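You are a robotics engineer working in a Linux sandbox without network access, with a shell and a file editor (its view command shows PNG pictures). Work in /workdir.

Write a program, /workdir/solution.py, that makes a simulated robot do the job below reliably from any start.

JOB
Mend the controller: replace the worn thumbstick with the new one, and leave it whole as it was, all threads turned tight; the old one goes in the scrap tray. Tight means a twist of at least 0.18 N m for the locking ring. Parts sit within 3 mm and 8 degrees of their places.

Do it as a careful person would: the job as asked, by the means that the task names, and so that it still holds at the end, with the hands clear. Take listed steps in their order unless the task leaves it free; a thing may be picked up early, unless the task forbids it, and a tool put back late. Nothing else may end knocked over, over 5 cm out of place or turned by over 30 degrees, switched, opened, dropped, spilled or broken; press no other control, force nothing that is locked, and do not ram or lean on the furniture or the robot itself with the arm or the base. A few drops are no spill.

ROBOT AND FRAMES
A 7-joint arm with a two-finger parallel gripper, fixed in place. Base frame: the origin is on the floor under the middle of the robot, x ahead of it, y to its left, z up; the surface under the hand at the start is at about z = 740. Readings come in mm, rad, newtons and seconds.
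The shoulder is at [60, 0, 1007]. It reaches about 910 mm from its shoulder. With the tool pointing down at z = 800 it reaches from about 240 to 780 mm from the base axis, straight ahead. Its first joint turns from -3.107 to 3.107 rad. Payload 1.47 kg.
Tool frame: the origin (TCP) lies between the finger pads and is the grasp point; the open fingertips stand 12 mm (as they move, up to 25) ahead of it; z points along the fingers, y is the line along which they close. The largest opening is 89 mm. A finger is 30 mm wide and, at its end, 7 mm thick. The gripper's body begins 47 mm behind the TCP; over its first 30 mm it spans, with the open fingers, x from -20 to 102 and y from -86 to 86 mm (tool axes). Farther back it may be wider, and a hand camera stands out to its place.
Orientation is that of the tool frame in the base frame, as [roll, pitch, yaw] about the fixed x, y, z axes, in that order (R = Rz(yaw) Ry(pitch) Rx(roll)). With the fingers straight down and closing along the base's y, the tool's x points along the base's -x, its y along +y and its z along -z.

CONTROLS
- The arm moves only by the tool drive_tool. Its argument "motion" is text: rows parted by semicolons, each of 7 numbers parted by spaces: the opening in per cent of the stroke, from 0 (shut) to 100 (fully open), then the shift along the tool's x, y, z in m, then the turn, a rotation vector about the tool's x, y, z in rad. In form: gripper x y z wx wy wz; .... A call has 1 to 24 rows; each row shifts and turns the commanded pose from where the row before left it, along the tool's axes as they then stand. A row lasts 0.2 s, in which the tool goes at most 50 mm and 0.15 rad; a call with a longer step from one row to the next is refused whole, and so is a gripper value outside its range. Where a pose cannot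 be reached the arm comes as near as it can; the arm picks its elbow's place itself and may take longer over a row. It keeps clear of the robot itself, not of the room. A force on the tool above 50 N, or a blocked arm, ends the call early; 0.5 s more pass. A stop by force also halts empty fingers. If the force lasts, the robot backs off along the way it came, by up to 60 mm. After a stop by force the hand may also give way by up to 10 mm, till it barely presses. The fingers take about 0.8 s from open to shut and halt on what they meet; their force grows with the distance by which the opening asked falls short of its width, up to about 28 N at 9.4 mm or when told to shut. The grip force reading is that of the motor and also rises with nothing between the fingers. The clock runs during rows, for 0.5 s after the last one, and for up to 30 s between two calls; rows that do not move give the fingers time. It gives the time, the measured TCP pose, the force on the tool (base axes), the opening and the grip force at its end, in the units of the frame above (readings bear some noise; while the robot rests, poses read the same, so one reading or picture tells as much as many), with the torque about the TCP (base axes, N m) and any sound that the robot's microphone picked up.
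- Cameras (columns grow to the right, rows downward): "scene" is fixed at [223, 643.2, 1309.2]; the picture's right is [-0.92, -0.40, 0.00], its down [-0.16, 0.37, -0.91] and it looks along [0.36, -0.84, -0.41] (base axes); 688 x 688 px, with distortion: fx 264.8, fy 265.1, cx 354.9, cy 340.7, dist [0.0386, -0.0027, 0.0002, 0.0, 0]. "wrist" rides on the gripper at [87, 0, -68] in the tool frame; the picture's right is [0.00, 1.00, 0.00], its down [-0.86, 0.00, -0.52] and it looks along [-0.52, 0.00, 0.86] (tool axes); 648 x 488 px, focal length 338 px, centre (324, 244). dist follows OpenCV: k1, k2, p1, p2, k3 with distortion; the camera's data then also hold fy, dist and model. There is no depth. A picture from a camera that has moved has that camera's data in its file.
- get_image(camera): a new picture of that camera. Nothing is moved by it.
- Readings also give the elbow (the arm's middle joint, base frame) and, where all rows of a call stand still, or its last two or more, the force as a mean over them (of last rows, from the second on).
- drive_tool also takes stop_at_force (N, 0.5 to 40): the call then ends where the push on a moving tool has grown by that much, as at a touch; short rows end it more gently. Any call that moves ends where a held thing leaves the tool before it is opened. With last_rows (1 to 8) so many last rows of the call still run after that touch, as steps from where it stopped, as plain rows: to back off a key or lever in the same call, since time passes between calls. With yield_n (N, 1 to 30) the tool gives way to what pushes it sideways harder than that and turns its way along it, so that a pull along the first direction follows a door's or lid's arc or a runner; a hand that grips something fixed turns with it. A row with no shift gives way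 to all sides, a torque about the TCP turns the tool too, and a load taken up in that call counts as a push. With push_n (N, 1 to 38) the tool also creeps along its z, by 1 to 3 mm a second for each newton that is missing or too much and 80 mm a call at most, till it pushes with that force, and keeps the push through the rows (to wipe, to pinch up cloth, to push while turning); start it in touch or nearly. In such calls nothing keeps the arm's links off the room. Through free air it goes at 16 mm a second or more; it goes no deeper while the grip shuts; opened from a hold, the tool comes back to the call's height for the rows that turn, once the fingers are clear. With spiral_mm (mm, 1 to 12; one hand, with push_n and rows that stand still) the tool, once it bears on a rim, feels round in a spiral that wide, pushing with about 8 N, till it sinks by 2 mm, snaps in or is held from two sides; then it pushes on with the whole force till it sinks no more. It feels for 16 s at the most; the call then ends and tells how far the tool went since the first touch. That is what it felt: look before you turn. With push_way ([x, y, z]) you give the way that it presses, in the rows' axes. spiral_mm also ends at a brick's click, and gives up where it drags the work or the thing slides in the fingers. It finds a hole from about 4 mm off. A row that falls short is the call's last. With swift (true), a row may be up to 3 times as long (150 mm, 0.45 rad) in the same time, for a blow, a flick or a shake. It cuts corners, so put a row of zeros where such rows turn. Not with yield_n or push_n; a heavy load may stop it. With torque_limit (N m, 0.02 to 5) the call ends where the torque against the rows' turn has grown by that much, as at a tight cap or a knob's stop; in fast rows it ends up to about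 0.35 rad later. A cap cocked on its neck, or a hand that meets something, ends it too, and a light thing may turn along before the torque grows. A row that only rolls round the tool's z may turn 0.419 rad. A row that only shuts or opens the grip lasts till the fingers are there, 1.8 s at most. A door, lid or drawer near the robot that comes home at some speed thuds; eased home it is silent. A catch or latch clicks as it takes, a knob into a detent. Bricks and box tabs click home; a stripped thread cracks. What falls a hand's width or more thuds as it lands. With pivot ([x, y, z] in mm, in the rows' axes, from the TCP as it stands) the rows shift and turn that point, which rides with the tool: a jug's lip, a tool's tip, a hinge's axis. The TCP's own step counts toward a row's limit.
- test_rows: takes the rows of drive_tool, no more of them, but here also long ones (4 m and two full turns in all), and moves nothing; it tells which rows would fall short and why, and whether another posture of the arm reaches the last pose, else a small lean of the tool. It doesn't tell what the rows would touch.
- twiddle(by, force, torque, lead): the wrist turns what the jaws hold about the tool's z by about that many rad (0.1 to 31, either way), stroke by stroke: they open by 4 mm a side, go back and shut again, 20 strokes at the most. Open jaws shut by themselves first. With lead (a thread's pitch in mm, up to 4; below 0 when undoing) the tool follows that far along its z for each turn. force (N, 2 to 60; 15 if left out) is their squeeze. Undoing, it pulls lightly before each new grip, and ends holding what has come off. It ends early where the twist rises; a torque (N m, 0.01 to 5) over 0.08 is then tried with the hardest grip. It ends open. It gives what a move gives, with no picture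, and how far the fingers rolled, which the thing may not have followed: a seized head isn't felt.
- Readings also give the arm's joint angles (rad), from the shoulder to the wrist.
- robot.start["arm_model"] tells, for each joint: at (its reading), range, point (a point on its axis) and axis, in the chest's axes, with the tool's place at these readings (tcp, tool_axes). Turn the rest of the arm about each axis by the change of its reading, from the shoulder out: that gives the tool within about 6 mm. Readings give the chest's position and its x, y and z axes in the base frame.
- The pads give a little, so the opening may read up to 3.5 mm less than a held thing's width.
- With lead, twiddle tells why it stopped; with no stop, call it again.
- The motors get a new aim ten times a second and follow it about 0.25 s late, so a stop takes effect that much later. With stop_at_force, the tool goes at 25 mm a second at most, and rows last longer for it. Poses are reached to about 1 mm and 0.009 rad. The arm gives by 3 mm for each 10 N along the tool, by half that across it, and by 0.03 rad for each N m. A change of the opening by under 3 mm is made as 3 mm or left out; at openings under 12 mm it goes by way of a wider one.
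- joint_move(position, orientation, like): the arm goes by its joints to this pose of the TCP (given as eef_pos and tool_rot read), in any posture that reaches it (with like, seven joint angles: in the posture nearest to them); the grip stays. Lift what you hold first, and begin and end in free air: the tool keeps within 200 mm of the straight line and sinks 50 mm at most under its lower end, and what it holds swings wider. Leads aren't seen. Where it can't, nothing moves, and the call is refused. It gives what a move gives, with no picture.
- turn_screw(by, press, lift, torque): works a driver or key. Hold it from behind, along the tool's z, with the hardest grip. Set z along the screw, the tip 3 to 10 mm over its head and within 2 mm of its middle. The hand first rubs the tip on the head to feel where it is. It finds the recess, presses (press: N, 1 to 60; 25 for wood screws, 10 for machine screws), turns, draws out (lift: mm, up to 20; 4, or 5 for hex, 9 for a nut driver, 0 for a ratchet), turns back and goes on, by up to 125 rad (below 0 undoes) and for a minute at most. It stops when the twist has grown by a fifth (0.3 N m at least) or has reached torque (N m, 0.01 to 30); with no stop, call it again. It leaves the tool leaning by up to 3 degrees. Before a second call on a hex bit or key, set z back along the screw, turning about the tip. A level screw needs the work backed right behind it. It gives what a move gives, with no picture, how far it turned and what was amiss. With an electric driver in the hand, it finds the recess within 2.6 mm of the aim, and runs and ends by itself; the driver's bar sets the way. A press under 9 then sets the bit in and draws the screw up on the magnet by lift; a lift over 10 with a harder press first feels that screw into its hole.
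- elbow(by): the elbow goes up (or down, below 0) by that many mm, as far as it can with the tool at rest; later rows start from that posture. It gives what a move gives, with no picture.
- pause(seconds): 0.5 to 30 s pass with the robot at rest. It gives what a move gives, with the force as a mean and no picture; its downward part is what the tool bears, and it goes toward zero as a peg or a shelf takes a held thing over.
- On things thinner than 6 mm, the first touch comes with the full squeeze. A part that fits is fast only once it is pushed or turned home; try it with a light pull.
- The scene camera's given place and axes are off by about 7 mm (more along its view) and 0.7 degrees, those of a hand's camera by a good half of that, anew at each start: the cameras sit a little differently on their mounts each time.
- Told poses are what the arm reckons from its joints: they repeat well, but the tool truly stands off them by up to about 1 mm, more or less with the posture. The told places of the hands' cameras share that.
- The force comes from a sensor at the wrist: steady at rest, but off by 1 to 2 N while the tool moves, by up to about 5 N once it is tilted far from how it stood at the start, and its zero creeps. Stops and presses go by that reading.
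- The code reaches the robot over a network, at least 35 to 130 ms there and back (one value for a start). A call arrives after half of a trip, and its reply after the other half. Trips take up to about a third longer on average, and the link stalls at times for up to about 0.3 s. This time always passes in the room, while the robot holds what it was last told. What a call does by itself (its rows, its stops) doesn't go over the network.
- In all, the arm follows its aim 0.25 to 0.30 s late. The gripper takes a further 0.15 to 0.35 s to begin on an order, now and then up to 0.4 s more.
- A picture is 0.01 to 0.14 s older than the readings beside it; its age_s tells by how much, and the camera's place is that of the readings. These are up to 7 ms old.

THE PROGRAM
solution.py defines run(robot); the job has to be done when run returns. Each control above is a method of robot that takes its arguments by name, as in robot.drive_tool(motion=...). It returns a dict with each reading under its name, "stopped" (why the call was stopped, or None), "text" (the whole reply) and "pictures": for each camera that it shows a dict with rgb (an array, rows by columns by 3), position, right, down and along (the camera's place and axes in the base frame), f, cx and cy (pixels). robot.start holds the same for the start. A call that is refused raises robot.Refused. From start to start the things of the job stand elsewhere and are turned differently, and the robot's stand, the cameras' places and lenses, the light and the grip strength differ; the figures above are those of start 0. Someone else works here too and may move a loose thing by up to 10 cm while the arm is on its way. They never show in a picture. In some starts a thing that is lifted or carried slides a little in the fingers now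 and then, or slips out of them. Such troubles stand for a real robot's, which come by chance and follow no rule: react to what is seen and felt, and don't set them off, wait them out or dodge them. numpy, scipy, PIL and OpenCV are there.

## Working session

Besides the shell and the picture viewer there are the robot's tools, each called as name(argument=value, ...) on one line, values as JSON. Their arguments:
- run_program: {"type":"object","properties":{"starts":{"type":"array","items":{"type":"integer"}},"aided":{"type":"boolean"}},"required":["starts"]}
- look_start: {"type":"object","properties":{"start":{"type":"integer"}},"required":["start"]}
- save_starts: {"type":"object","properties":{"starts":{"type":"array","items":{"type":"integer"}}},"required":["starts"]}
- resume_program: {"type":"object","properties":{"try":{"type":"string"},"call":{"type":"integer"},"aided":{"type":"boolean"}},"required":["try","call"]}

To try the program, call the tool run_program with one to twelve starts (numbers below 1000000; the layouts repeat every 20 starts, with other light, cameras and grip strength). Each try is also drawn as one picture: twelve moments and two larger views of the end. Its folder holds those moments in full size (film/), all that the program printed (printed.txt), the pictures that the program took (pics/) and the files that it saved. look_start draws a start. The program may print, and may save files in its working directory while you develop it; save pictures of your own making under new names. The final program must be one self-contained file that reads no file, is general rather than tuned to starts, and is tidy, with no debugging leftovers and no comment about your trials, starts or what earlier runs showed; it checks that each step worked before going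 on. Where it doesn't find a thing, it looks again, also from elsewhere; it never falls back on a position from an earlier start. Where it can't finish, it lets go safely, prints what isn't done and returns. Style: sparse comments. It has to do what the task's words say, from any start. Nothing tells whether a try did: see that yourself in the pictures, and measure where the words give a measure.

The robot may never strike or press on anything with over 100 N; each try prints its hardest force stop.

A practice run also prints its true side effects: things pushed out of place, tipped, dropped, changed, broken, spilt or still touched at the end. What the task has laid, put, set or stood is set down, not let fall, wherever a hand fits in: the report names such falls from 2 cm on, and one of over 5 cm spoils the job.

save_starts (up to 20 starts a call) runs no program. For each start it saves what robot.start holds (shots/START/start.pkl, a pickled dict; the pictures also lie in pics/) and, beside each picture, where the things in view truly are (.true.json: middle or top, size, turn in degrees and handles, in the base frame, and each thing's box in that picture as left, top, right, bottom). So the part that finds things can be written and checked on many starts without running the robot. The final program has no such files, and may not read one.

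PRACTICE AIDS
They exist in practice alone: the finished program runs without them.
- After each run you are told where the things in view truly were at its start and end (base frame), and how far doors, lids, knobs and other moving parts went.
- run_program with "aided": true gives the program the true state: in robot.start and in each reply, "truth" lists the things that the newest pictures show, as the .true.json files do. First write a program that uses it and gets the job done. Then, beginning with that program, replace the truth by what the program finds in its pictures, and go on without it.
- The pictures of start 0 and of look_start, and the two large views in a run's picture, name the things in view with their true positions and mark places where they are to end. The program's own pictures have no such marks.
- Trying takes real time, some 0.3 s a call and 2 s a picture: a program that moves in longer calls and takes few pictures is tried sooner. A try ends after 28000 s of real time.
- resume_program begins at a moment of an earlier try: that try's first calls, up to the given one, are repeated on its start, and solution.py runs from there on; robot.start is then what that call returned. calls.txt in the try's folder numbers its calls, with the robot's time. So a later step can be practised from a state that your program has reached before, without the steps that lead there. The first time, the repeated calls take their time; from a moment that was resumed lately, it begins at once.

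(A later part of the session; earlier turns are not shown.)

```bash
cd /workdir && cat src/job.py
```

```text
# ---------------------------------------------------------------- the arm

SHOULDER = np.array([60.0, 0.0])
UPRIGHT_REACH = 708


class Stuck(Exception):
    pass


class Dropped(Exception):
    pass


def wrap(angle, period=2 * np.pi):
    return (angle + period / 2) % period - period / 2 if period else 0.0


def bearing(point):
    return np.arctan2(point[1] - SHOULDER[1], point[0] - SHOULDER[0])


def hand(position, heading, lean=0.0):
    """A tool pose with the fingers down and the camera on the heading's side, raised by the lean."""
    return pose(position, heading * Z) @ pose(turn=np.pi * X) @ pose(turn=lean * Y)


def heading_of(tool):
    """Counted so that going from one heading to another never winds the wrist past its stop."""
    ahead = bearing(tool[:3, 3])
    return ahead + wrap(np.arctan2(tool[0, 1], -tool[1, 1]) - ahead)


def turn_between(A, B):
    return Rotation.from_matrix(A[:3, :3].T @ B[:3, :3]).as_rotvec()


def distance(A, B):
    return np.linalg.norm(A[:3, 3] - B[:3, 3])


class Arm:
    def __init__(self, robot):
        self.robot, self.opening, self.holding = robot, 100.0, False
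        self.read(robot.start)
        self.aim = self.tool

    def read(self, reply):
        self.tool = pose(reply['eef_pos'], Rotation.from_euler('xyz', reply['tool_rot']).as_rotvec())
        self.width, self.twist = reply['gripper_width'], reply['ft_torque'][2]
        self.force = np.array(reply.get('mean force', reply['ft_force']))

    def drive(self, rows, **options):
        motion = '; '.join(' '.join(f'{v:.4f}' for v in (self.opening, *row)) for row in rows)
        reply = self.robot.drive_tool(motion=motion, **options)
        self.read(reply)
        if reply['stopped'] or 'push_n' in options:
            self.aim = self.tool
        if self.holding and self.width < 8:
            self.holding = False
            raise Dropped
        if reply['stopped'] and not options:
            raise Stuck('the arm was stopped on its way')
        return bool(reply['stopped'])

    def go(self, goal, step=30.0, turn=0.135, rest=0, **options):
        """Moves in a straight line; tells whether one of the given stops ended the move."""
        start, rows = self.aim, []
        swing = heading_of(goal) - heading_of(start)
        lean = turn_between(pose(turn=swing * Z) @ start, goal)
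        count = int(max(distance(start, goal) / step, (abs(swing) + np.linalg.norm(lean)) / turn)) + 1
        for share in np.arange(1, count + 1) / count:
            T = pose(turn=share * swing * Z) @ start @ pose(turn=share * lean)
            T[:3, 3] = start[:3, 3] + share * (goal[:3, 3] - start[:3, 3])
            row = np.round([*apply(inv(self.aim), T[:3, 3]) / 1000, *turn_between(self.aim, T)], 4)
            self.aim = self.aim @ pose(1000 * row[:3], row[3:])
            rows.append(row)
        rows += [np.zeros(6)] * rest
        return any(self.drive(rows[i:i + 24], **options) for i in range(0, len(rows), 24))

    def creep(self, goal, force=3.5, step=1.5):
        """Goes on from where the tool truly is, which takes out the joints' play; tells whether it touched."""
        self.aim = self.tool
        return self.go(goal, step=step, stop_at_force=force)

    def set_width(self, width):
        self.opening = min(100.0, width / 0.888)

    def grip(self, width):
        self.set_width(width)
        self.holding = False
        self.drive([np.zeros(6)])

    def wiggle(self, radius):
        """Circles while pressing lightly."""
        angles = np.linspace(0, 4 * np.pi, 23)
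        path = np.vstack([[0, 0], radius * np.c_[np.cos(angles), np.sin(angles)], [0, 0]])
        self.drive([[*step / 1000, 0, 0, 0, 0] for step in np.diff(np.round(path, 1), axis=0)], push_n=4)

    def unfold(self, goal):
        ahead = bearing(goal[:3, 3])
        try:
            self.read(self.robot.joint_move(
                position=goal[:3, 3].tolist(), orientation=Rotation.from_matrix(goal[:3, :3]).as_euler('xyz').tolist(),
                like=[float(ahead), 0.3, 0.0, 1.5, 0.0, 1.2, float(ahead - heading_of(goal))]))
            self.aim = goal if distance(self.tool, goal) < 3 else self.tool
        except self.robot.Refused:
            self.go(goal)


# ---------------------------------------------------------------- the job

BOARD_HEIGHT = 30.0
PITCH = 2.0
STROKE = np.radians([-50, 70])
TIGHT = 0.33
BACK = pose([0, 0, -50])


class Job:
    def __init__(self, robot):
        self.robot, self.arm = robot, Arm(robot)
        self.ring, self.plate, self.new, self.worn, self.whole = make_parts()
        self.stack = [self.worn, self.plate, self.ring]
        self.table, self.heading = 740.0, np.pi / 2
        self.mount, self.grey = np.eye(4), None
        self.seat = self.tray = self.held = self.in_hand = None
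        self.bare = np.zeros(FLOOR_PLAN.shape[:2], bool)

    # ------------------------------------------------------------ looking

    def look(self):
        picture = self.robot.get_image(camera='wrist')['pictures']['wrist']
        if self.grey is None:
            self.grey = np.median(picture['rgb'][:300, 100:-100].reshape(-1, 3), 0).astype(np.float32)
        return View(picture, self.arm.tool, self.arm.width, self.grey, self.mount)

    def travel(self, goal):
        """Goes to a pose by way of a height at which hand and load clear everything."""
        def raised(T):
            return moved(T, Z * max(0.0, self.table + 112 - T[2, 3]))

        for T in (raised(self.arm.aim), raised(goal), goal):
            if distance(T, self.arm.aim) > 0.5 or np.linalg.norm(turn_between(T, self.arm.aim)) > 0.01:
                self.arm.go(T)

    def lookout(self, angle, radius=540):
        position = SHOULDER + radius * np.array([np.cos(angle), np.sin(angle)])
        return hand([*position, self.table + 290], angle + np.radians(85))

    def tour(self, first=None):
        """Pictures of the whole table from high up, beginning near the given point."""
        angles = np.radians([48, 36, 22, 6, -10, -26, -42, 62])
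        if first is not None:
            angles = sorted(angles, key=lambda a: abs(a - bearing(first) - 0.1))
        for radius in (540, 430):
            for angle in angles:
                self.travel(self.lookout(angle, radius))
                yield self.look()

    def survey(self):
        self.arm.unfold(self.lookout(np.radians(48)))
        levels = {self.whole: self.table + BOARD_HEIGHT, self.new: self.table + 4}
        sightings = {part: [] for part in levels}
        for view in self.tour():
            self.bare |= bare_table(view, self.table)
            for part, level in levels.items():
                if part.pose is None:
                    part.pose = seen_before(find(part, view, level), sightings[part])
            if self.tray is None:
                self.tray = find_tray(view, self.table)
            missing = [part.name for part in levels if part.pose is None] + ['scrap tray'] * (self.tray is None)
            if not missing:
                break
        else:
            raise Stuck('could not find the ' + ' or the '.join(missing))
        self.seat = self.whole.pose
        aside = bearing(self.seat[:3, 3]) + np.radians(80)
        self.heading = aside + wrap(yaw_of(self.seat) - aside, np.pi / 2)

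    def touch_table(self):
        self.arm.set_width(0)
        tool = hand([*self.free_spot(), self.table + tip_ahead(0)], self.heading)
        self.travel(moved(tool, 22 * Z))
        if not self.arm.creep(moved(tool, -14 * Z), 2.5):
            raise Stuck('did not feel the table')
        self.table = self.arm.tool[2, 3] - tip_ahead(0)

    def calibrate(self):
        """Finds how the camera truly sits, by looking at the controller from several sides."""
        self.arm.set_width(89)
        level, sightings = self.table + BOARD_HEIGHT, []
        for swing, height in ((0, 115), (STROKE[0], 85), (STROKE[1], 85), (0, 80)):
            self.travel(hand([*self.seat[:2, 3], level + height], self.heading + swing))
            view = self.look()
            found = find(self.whole, view, self.seat[2, 3], self.seat[:3, 3], 60)
            if found:
                self.seat = found[0][1]
                sightings.append((view, self.seat))
        if len(sightings) < 3:
            raise Stuck('could not see the controller from close by')
        self.mount, seat, error = calibrate(self.whole.shape, sightings, level)
        self.set_seat(seat)
        if error > 0.8:
            raise Stuck('the views of the controller do not agree')

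    def set_seat(self, seat):
        self.seat = seat
        for part in self.stack:
            part.pose = seat @ pose(part.place)

    def see_controller(self, view):
        """Updates the controller's pose, as it has some play in its cradle."""
        quality, T = best_fit(assembly(self.stack), [self.seat], view, grid(X, Y, 4, 1),
                              [2, 2, 0.1, 0.001, 0.001, 0.03])
        if quality > AGREE:
            self.set_seat(pose([*T[:2, 3], self.seat[2, 3]], yaw_of(T) * Z))
        return quality > AGREE

    def see(self, part, view, radius):
        """Updates the part's pose if it shows within that radius of where it was."""
        if part in self.stack:
            return self.see_controller(view)
        view.screens.append((assembly(self.stack), self.seat))
        quality, T = best_fit(part.shape, [part.pose], view, grid(X, Y, 4, 1), [3, 3, 2, 0.02, 0.02, 0.1])
        if quality < 0.75:
            found = [f for level in self.levels(part.pose) for f in find(part, view, level, part.pose[:3, 3], radius)]
            quality, T = max([(quality, T)] + found, key=lambda f: f[0])
        if quality > AGREE and coloured_as(part, T, view):
            part.pose = T
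            return True
        return False

    def levels(self, T):
        return self.table + np.array([1, 17, 33] if distance(T, self.seat) < 200 else [1])

    def hunt(self, part):
        """Looks for a part that is not where it was: first all round that place, then everywhere."""
        def nearby():
            for swing in (0, 1.0, -0.8):
                self.travel(hand([*within(part.pose[:2, 3], 640), self.table + 190], self.heading + swing))
                yield self.look()

        self.arm.set_width(89)
        sightings = []
        for view in chain(nearby(), self.tour(part.pose[:3, 3])):
            T = seen_before([f for level in self.levels(part.pose) for f in find(part, view, level)], sightings)
            if T is not None:
                part.pose = T
                return
        raise Stuck(f'could not find the {part.name}')

    def see_in_hand(self, view):
        """Updates the pose of the held part in the hand."""
        part, spread = self.held, [3, 3, 3, 0.05, 0.05, 0.05]
        x, _, z = view.tool[:3, :3].T
        quality, T = best_fit(part.shape, [view.tool @ self.in_hand], view, grid(x, z, 2, 1), spread)
        if quality < 0.75:
            waist = apply(self.in_hand, part.waist * Z)
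            swung = [view.tool @ pose(waist, a * Y) @ moved(self.in_hand, -waist) for a in np.linspace(-0.9, 0.9, 13)]
            quality, T = max((quality, T), best_fit(part.shape, swung, view, grid(x, z, 18, 1.5), spread, 5),
                             key=lambda f: f[0])
        if quality > AGREE:
            self.in_hand = inv(view.tool) @ T
        view.screens.append((part.shape, view.tool @ self.in_hand))
        return quality > AGREE

    def see_tray(self):
        def over_tray():
            self.travel(hand([*self.tray.mean(0), self.table + 155], self.heading) @ pose(-25 * X))
            yield self.look()

        for _ in range(3):
            for number, view in enumerate(chain(over_tray(), self.tour(self.tray.mean(0)))):
                outline = find_tray(view, self.table)
                if outline is not None:
                    self.tray = outline
                    if number == 0:
                        return view
                    break
        raise Stuck('could not find the scrap tray')

    def free_spot(self):
        """Bare table near the controller, on the robot's side of it."""
        free = self.bare.copy()
        for part in (self.ring, self.plate, self.new, self.worn):
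            if part.pose is not None and part is not self.held:
                free &= np.linalg.norm(FLOOR_PLAN - part.pose[:2, 3], axis=-1) > part.size / 2
        free &= np.linalg.norm(FLOOR_PLAN - self.tray.mean(0), axis=-1) > 65
        room = CELL * cv2.distanceTransform(free.astype(np.uint8), cv2.DIST_L2, 5)
        reach = np.linalg.norm(FLOOR_PLAN - SHOULDER, axis=-1)
        limit = min(600, np.linalg.norm(self.seat[:2, 3] - SHOULDER) - 50)
        cost = np.linalg.norm(FLOOR_PLAN - self.seat[:2, 3], axis=-1) + 10 * np.maximum(0, 70 - room)
        cost[(reach < 340) | (reach > limit) | (room < 45)] = np.inf
        if np.isinf(cost.min()):
            raise Stuck('found no free place on the table')
        return FLOOR_PLAN.reshape(-1, 2)[cost.argmin()]

    # ------------------------------------------------------------ taking and putting

    def grip_pose(self, part, swing=0.0):
        T, lean, bite = part.pose, 0.0, part.bite
        waist = apply(T, Z * (part.waist if tilt_of(T) < 135 else 5))
        ahead = bearing(waist)
        heading = self.heading + np.clip(wrap(yaw_of(T) - yaw_of(self.seat), part.period), -0.9, 1.1) + swing
        if 12 < tilt_of(T) < 168:
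            heading, bite = ahead + wrap(np.arctan2(T[1, 2], T[0, 2]) + 2 * swing - ahead), min(bite, 6)
        elif np.linalg.norm(waist[:2] - SHOULDER) > UPRIGHT_REACH:
            heading, lean, bite = ahead, np.radians(30), min(bite, 5)
        tool = hand(waist, np.clip(heading, ahead - 2.9, ahead + 2.9), lean) @ pose(Z * bite)
        tool = moved(tool, Z * max(0.0, self.table + 1.5 + 12 * np.sin(lean) - tool[2, 3]))
        return tool @ pose(-Z * tip_ahead(part.width))

    def pick(self, part):
        arm, blocked = self.arm, 0
        for _ in range(8):
            swing = (0, np.pi / 2, -np.pi / 2)[blocked % 3]
            arm.set_width(part.width + 16)
            self.travel(self.grip_pose(part, swing) @ BACK)
            if not self.see(part, self.look(), 130):
                if part in self.stack:
                    raise Stuck(f'the {part.name} does not sit as expected')
                self.hunt(part)
                continue
            tool = self.grip_pose(part, swing)
            if distance(tool @ BACK, arm.tool) > 15 or np.linalg.norm(turn_between(tool, arm.tool)) > 0.2:
                continue
            arm.go(tool @ pose(-32 * Z))
            if any(arm.creep(tool @ pose(-gap * Z), 5, 2.5) for gap in (10, 0)):
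                blocked += 1
            elif self.close_on(part):
                if part in self.stack:
                    self.stack.remove(part)
                return
            arm.go(arm.aim @ BACK)
        raise Stuck(f'could not take the {part.name}')

    def close_on(self, part):
        arm, before = self.arm, part.pose
        if not self.see(part, self.look(), 25) or distance(part.pose, before) > 4:
            return False
        arm.grip(0)
        if not -3 < arm.width - part.width < 7:
            arm.grip(part.width + 16)
            return False
        self.hold(part)
        return True

    def hold(self, part):
        self.held, self.in_hand, self.arm.holding = part, inv(self.arm.tool) @ part.pose, True
        self.in_hand[1, 3] -= apply(self.in_hand, part.waist * Z)[1]

    def release(self):
        part, arm = self.held, self.arm
        part.pose, self.held = arm.tool @ self.in_hand, None
        arm.grip(arm.width + 14)
        arm.go(arm.aim @ BACK, step=15)

    def tool_for(self, target):
        """The tool pose that brings the held part to the target, as near the usual heading as it allows."""
        tool = target @ inv(self.in_hand)
        off = wrap(heading_of(tool) - self.heading)
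        return target @ pose(turn=Z * (wrap(off, self.held.period) - off)) @ inv(self.in_hand)

    def stance(self, point):
        """The tool pose that stands the held part on the point, as upright as the hand can get it."""
        part, ahead = self.held, bearing(point)
        axis = self.in_hand[:3, 2]
        lean = np.clip(wrap(np.arctan2(axis[0], -axis[2]) - 1.3) + 1.3, -0.35, 1.22)
        if part is self.worn and abs(lean) > 0.6:
            lean = 0.0
        if abs(lean) > 0.2:
            heading = np.clip(heading_of(self.arm.aim), ahead - 0.7, ahead + 0.7)
        else:
            heading = heading_of(self.tool_for(pose(point, yaw_of(self.seat) * Z)))
            heading = np.clip(self.heading + np.clip(wrap(heading - self.heading), -0.9, 1.1), ahead, ahead + 2.8)
        tool = hand((0, 0, 0), heading, lean)
        body = apply(tool @ self.in_hand, wire(part.shape, X, 3.0)[0])
        return moved(tool, point - np.array([*body.mean(0)[:2], body[:, 2].min()]))

    def set_down(self, point):
        arm = self.arm
        self.travel(moved(self.stance(point), 35 * Z))
        self.see_in_hand(self.look())
        tool = self.stance(point)
        arm.go(moved(tool, 22 * Z))
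        if not arm.creep(moved(tool, -16 * Z)):
            raise Stuck(f'felt no support under the {self.held.name}')
        self.release()

    def park(self, part):
        self.set_down(np.array([*self.free_spot(), self.table]))
        return self.see(part, self.look(), 60) and abs(part.pose[2, 3] - self.table) < 14

    def scrap(self, part):
        self.see_tray()
        self.set_down(np.array([*self.tray.mean(0), self.table + 4]))
        return self.is_scrapped()

    def is_scrapped(self):
        self.arm.set_width(89)
        view = self.see_tray()
        return any(cv2.pointPolygonTest(self.tray, tuple(p), True) > 6 for p in spots(self.worn, view, self.table + 4))

    def well_held(self, tool):
        part = self.held
        x, _, z = apply(self.in_hand, part.waist * Z) + [0, 0, part.bite - tip_ahead(part.width)]
        return abs(x) < 7 and z > -2.5 and tilt_of(tool) > 172 and -1.0 < heading_of(tool) - self.heading < 1.2

    def target(self, part):
        """Where the part comes to rest when put on; the ring rests on the start of its thread."""
        return self.seat @ pose(part.place) @ pose(Z * 2 * PITCH * (part is self.ring))

    def insert(self, part):
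        arm = self.arm
        if not self.well_held(self.tool_for(self.target(part))):
            self.park(part)
            return False
        self.travel(hand([*self.target(part)[:2, 3], self.table + 114], self.heading) @ pose(-35 * X))
        view = self.look()
        seen = self.see_in_hand(view)
        if not self.see_controller(view):
            raise Stuck('the controller does not look as expected')
        for radius in (1.0, 1.5, 2.0):
            tool = self.tool_for(self.target(part))
            if not seen or not self.well_held(tool):
                self.park(part)
                return False
            arm.go(moved(tool, Z * (self.table + 114 - tool[2, 3])))
            arm.go(moved(tool, Z * (part.entry + 9)), step=15)
            seen = self.see_in_hand(self.look())
            if not seen or distance(self.tool_for(self.target(part)), tool) > 1.5:
                continue
            any(arm.creep(moved(tool, Z * gap)) for gap in (part.entry + 2, part.entry / 2 + 2, -3))
            if arm.tool[2, 3] - tool[2, 3] > 1.5:
                arm.wiggle(radius)
            if arm.tool[2, 3] - tool[2, 3] < 1.5:
                break
            arm.go(moved(tool, Z * (part.entry + 9)), step=10)
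        else:
            self.park(part)
            return False
        self.release()
        return self.is_seated(part, self.target(part))

    def is_seated(self, part, target):
        view = self.look()
        view.screens.append((assembly([p for p in self.stack if p is not part]), self.seat))
        guess = target @ pose(turn=Z * wrap(yaw_of(part.pose) - yaw_of(target), part.period))
        quality, T = best_fit(part.shape, [moved(guess, Z * z) for z in (0, 3, 6)], view, grid(X, Y, 4, 1),
                              [2, 2, 3, 0.03, 0.03, 0.05])
        if quality < AGREE:
            return False
        part.pose, off = T, inv(target) @ T
        if np.hypot(*off[:2, 3]) > 2.8 or abs(off[2, 3]) > 2 or tilt_of(off) > 5:
            return False
        if part not in self.stack:
            self.stack.append(part)
        return True

    def handle(self, part, deliver):
        """Takes the part and delivers it, anew if it slips out or does not end up right."""
        for _ in range(7):
            try:
                if self.held is not part:
                    self.pick(part)
                if deliver(part):
                    return
            except Dropped:
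                self.note_drop()
        raise Stuck(f'could not put the {part.name} in its place')

    def note_drop(self):
        part, self.held = self.held, None
        part.pose = pose([*apply(self.arm.tool, self.in_hand[:3, 3])[:2], self.table])

    # ------------------------------------------------------------ the thread

    def take_ring(self, swing):
        """Shuts the fingers on the ring where it sits, just clear of the controller's handle."""
        arm = self.arm
        tool = hand([*self.seat[:2, 3], self.seat[2, 3] + 6.6 + tip_ahead(self.ring.width)], self.heading + swing)
        if distance(arm.aim, tool) > 10:
            arm.set_width(self.ring.width + 14)
            self.travel(moved(tool, 30 * Z))
            if any(arm.creep(moved(tool, Z * gap), 5, 2.5) for gap in (10, 0)):
                raise Stuck('could not reach the locking ring')
            arm.aim = arm.tool
        else:
            arm.grip(self.ring.width + 12)
            arm.go(tool)
        free = arm.force[2], arm.twist
        arm.grip(0)
        if abs(arm.width - self.ring.width) > 3:
            raise Stuck('the fingers missed the locking ring')
        return tool, *free

    def unscrew(self):
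        arm, swing = self.arm, STROKE[1] - STROKE[0]
        for stroke in range(1, 16):
            tool, free_force, _ = self.take_ring(STROKE[0])
            tool = tool @ pose(-Z * PITCH * swing / (2 * np.pi), -Z * swing)
            arm.go(tool)
            if stroke < 7:
                continue
            self.ring.pose = self.target(self.ring)
            self.hold(self.ring)
            arm.go(moved(tool, 5 * Z), step=1.5, rest=4)
            if free_force - arm.force[2] < 0.7:
                self.stack.remove(self.ring)
                return
            arm.go(tool, step=1.5)
            self.held = None
        raise Stuck('the locking ring does not come off')

    def screw_on(self):
        arm, swing = self.arm, STROKE[1] - STROKE[0]
        for _ in range(12):
            tool, _, _ = self.take_ring(STROKE[1])
            tool = tool @ pose(Z * (0.4 + PITCH * swing / (2 * np.pi)), Z * swing)
            if arm.go(tool, turn=0.09, torque_limit=0.15):
                return True
        return False

    def tighten(self):
        """Turns in small steps until the ring resists with enough twist."""
        arm = self.arm
        tool, _, free_twist = self.take_ring(0.5)
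        for step in range(1, 50):
            arm.go(tool @ pose(turn=Z * 0.02 * step), rest=2)
            if arm.twist - free_twist >= TIGHT:
                return True
        return False

    def lock(self):
        for _ in range(3):
            self.handle(self.ring, self.insert)
            tight = self.screw_on() and self.tighten()
            self.arm.grip(self.ring.width + 14)
            self.arm.go(self.arm.aim @ BACK, step=15)
            if self.is_seated(self.ring, self.seat @ pose(self.ring.place)) and tight:
                return
            self.unscrew()
            self.handle(self.ring, self.park)
        raise Stuck('the locking ring does not turn tight')

    # ------------------------------------------------------------ all of it

    def steps(self):
        return [('find everything', self.survey),
                ('feel the table', self.touch_table),
                ('measure the controller', self.calibrate),
                ('unscrew the locking ring', self.unscrew),
                ('lay the locking ring aside', lambda: self.handle(self.ring, self.park)),
                ('take off the face plate', lambda: self.handle(self.plate, self.park)),
                ('scrap the worn thumbstick', lambda: self.handle(self.worn, self.scrap)),
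                ('fit the new thumbstick', lambda: self.handle(self.new, self.insert)),
                ('put the face plate back', lambda: self.handle(self.plate, self.insert)),
                ('screw the locking ring tight', self.lock),
                ('check the scrap tray', lambda: self.is_scrapped() or self.handle(self.worn, self.scrap))]

    def withdraw(self):
        """Sets down whatever is held and takes the hand clear."""
        if self.held is not None:
            with suppress(Stuck, Dropped, self.robot.Refused):
                self.park(self.held)
        with suppress(Stuck, self.robot.Refused):
            self.arm.grip(self.arm.width + 14)
            self.travel(self.lookout(bearing(self.arm.tool[:3, 3]), 450))


def seen_before(found, sightings):
    """The pose that two views agree on, if any; printed pictures of parts shift between views."""
    agreed = [(q + r, T) for q, T in found for r, U in sightings if np.hypot(*(T - U)[:2, 3]) < 14]
    sightings += found
    return max(agreed, key=lambda f: f[0], default=(0, None))[1]


def within(point, radius):
    return SHOULDER + (point - SHOULDER) * min(1.0, radius / np.linalg.norm(point - SHOULDER))


def run(robot):
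    job = Job(robot)
    steps = job.steps()
    try:
        while steps:
            steps[0][1]()
            steps.pop(0)
        print('The controller is mended.')
    except (Stuck, Dropped, robot.Refused) as trouble:
        print(f'Stopped: {trouble}. Not done: ' + '; '.join(name for name, _ in steps) + '.')
    job.withdraw()
```

```bash
cd /workdir && cat dev/hooks.py && ls runs/019_start0
```

```text
# ==== dev instrumentation
import builtins as _b, json as _json, traceback as _tb, time as _time
np.set_printoptions(precision=2, suppress=True, linewidth=200)
_f = open('log.txt', 'w'); _T = {}; _N = [0]; _meta = []; _job = [None]
def _log(*a): _b.print(*a, file=_f, flush=True)
class _Proxy:
    def __init__(s, r): s._r = r; s.start = r.start; s.Refused = r.Refused
    def __getattr__(s, n):
        def call(**k):
            r = getattr(s._r, n)(**k); _N[0] += 1
            for t in r.get('truth') or []:
                if 'centre' in t: _T[t['name']] = t
            if n == 'get_image':
                j = _job[0]
                _meta.append(dict(call=_N[0], tool=j.arm.tool.tolist(), w=j.arm.width, mount=j.mount.tolist(), table=j.table, seat=None if j.seat is None else j.seat.tolist(), stack=[p.name for p in j.stack],
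                                  held=j.held and j.held.name, in_hand=None if j.in_hand is None else j.in_hand.tolist(), poses={p.name: p.pose.tolist() for p in (j.ring, j.plate, j.new, j.worn) if p.pose is not None}, truth=r.get('truth')))
                _json.dump(_meta, open('meta.json', 'w')); _log('   #%d pic' % _N[0], len(_meta) - 1)
            else:
                a = _job[0].arm
                extra = [l[:160] for l in r['text'].split('\n') if l.split(':')[0] not in ('time','eef_pos','tool_rot','ft_force','ft_torque','gripper_width','grasp_force','joint angles','elbow','chest position','chest axes',"joints allow a turn about the tool's z of", 'mean force') and not l.startswith('truth') and l != r['stopped']]
                _log('   #%d' % _N[0], 't%.0f' % r['time'], r['eef_pos'], r['tool_rot'], 'e', np.round(r['eef_pos'] - a.aim[:3, 3], 1), 'F', r.get('mean force', r['ft_force']), 'T', r['ft_torque'], 'w', r['gripper_width'], *[f'{x}={v}' for x, v in k.items() if x not in ('motion', 'like', 'position', 'orientation')],
                     ('STOP ' + r['stopped'][:70].replace('the force on the tool changed by as much as was ask', 'touch')) if r['stopped'] else '', *['>> ' + e for e in extra])
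            return r
        return call
def _err(name, T, period=None):
    t = _T.get(name)
    if t is None or T is None: return ''
    h = {'locking ring': 6.2, 'face plate': 9}.get(name, 14.6)
    return 'ERR %s yaw %.1f tilt %.1f/%s' % (np.round(apply(T, h * Z) - t['centre'], 1), np.degrees(wrap(yaw_of(T) - np.radians(t['yaw'] + 90), np.pi / 2)) if 'ring' not in name else 0, tilt_of(T), t['tilt'])
_Q = []
_bf = best_fit
def best_fit(*a, **k):
    r = _bf(*a, **k); _Q.append(round(float(r[0]), 2)); return r
def _d(T): return None if T is None else '%s y%.1f t%.1f' % (np.round(T[:3, 3], 1), np.degrees(yaw_of(T)), tilt_of(T))
def _wrapm(name, after=None):
    f = getattr(Job, name)
    def g(s, *a, **k):
        p = [x.name for x in a if isinstance(x, Part)]
        if after is None: _log(name.upper(), *p)
        del _Q[:]
        try: r = f(s, *a, **k)
        except BaseException as e:
            _log('!!', name, *p, type(e).__name__, e); raise
        if after: _log(' ', name, *p, r if isinstance(r, (bool, np.bool_)) else '', _Q[:8], after(s, *a))
        elif r is not None: _log(' =', name, r)
        return r
    setattr(Job, name, g)
for _n in 'pick park scrap insert unscrew screw_on tighten hunt withdraw'.split(): _wrapm(_n)
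_wrapm('survey', lambda s: (_d(s.seat), _d(s.new.pose), s.tray.mean(0), np.degrees(s.heading)))
_wrapm('touch_table', lambda s: s.table)
_wrapm('calibrate', lambda s: (_d(s.seat), s.mount[:3, 3], _err('face plate', s.seat @ pose(s.plate.place))))
_wrapm('see_controller', lambda s, v: (_d(s.seat), _T.get('controller body', {}).get('centre'), _T.get('controller body', {}).get('yaw')))
_wrapm('see', lambda s, p, v, r: (_d(p.pose), _err(p.name, p.pose)))
_wrapm('see_in_hand', lambda s, v: (np.round(apply(s.in_hand, s.held.waist * Z) + [0, 0, s.held.bite - tip_ahead(s.held.width)], 1), np.round(np.degrees(s.in_hand[:2, 2]), 1), _err(s.held.name, v.tool @ s.in_hand)))
_wrapm('is_seated', lambda s, p, t: (_d(inv(t) @ p.pose), _err(p.name, p.pose)))
_wrapm('is_scrapped', lambda s: s.tray.mean(0))
_init = Job.__init__
def _newinit(s, r): _job[0] = s; _init(s, r)
Job.__init__ = _newinit
_run = run
def run(robot):
    t = _time.process_time()
    try: _run(_Proxy(robot))
    except Exception: _log(_tb.format_exc()); _b.print('EXC', _tb.format_exc()[-300:])
    _log('cpu %.0f' % (_time.process_time() - t))
calls.txt
film
film.png
log.txt
meta.json
pics
printed.txt
solution.py
```

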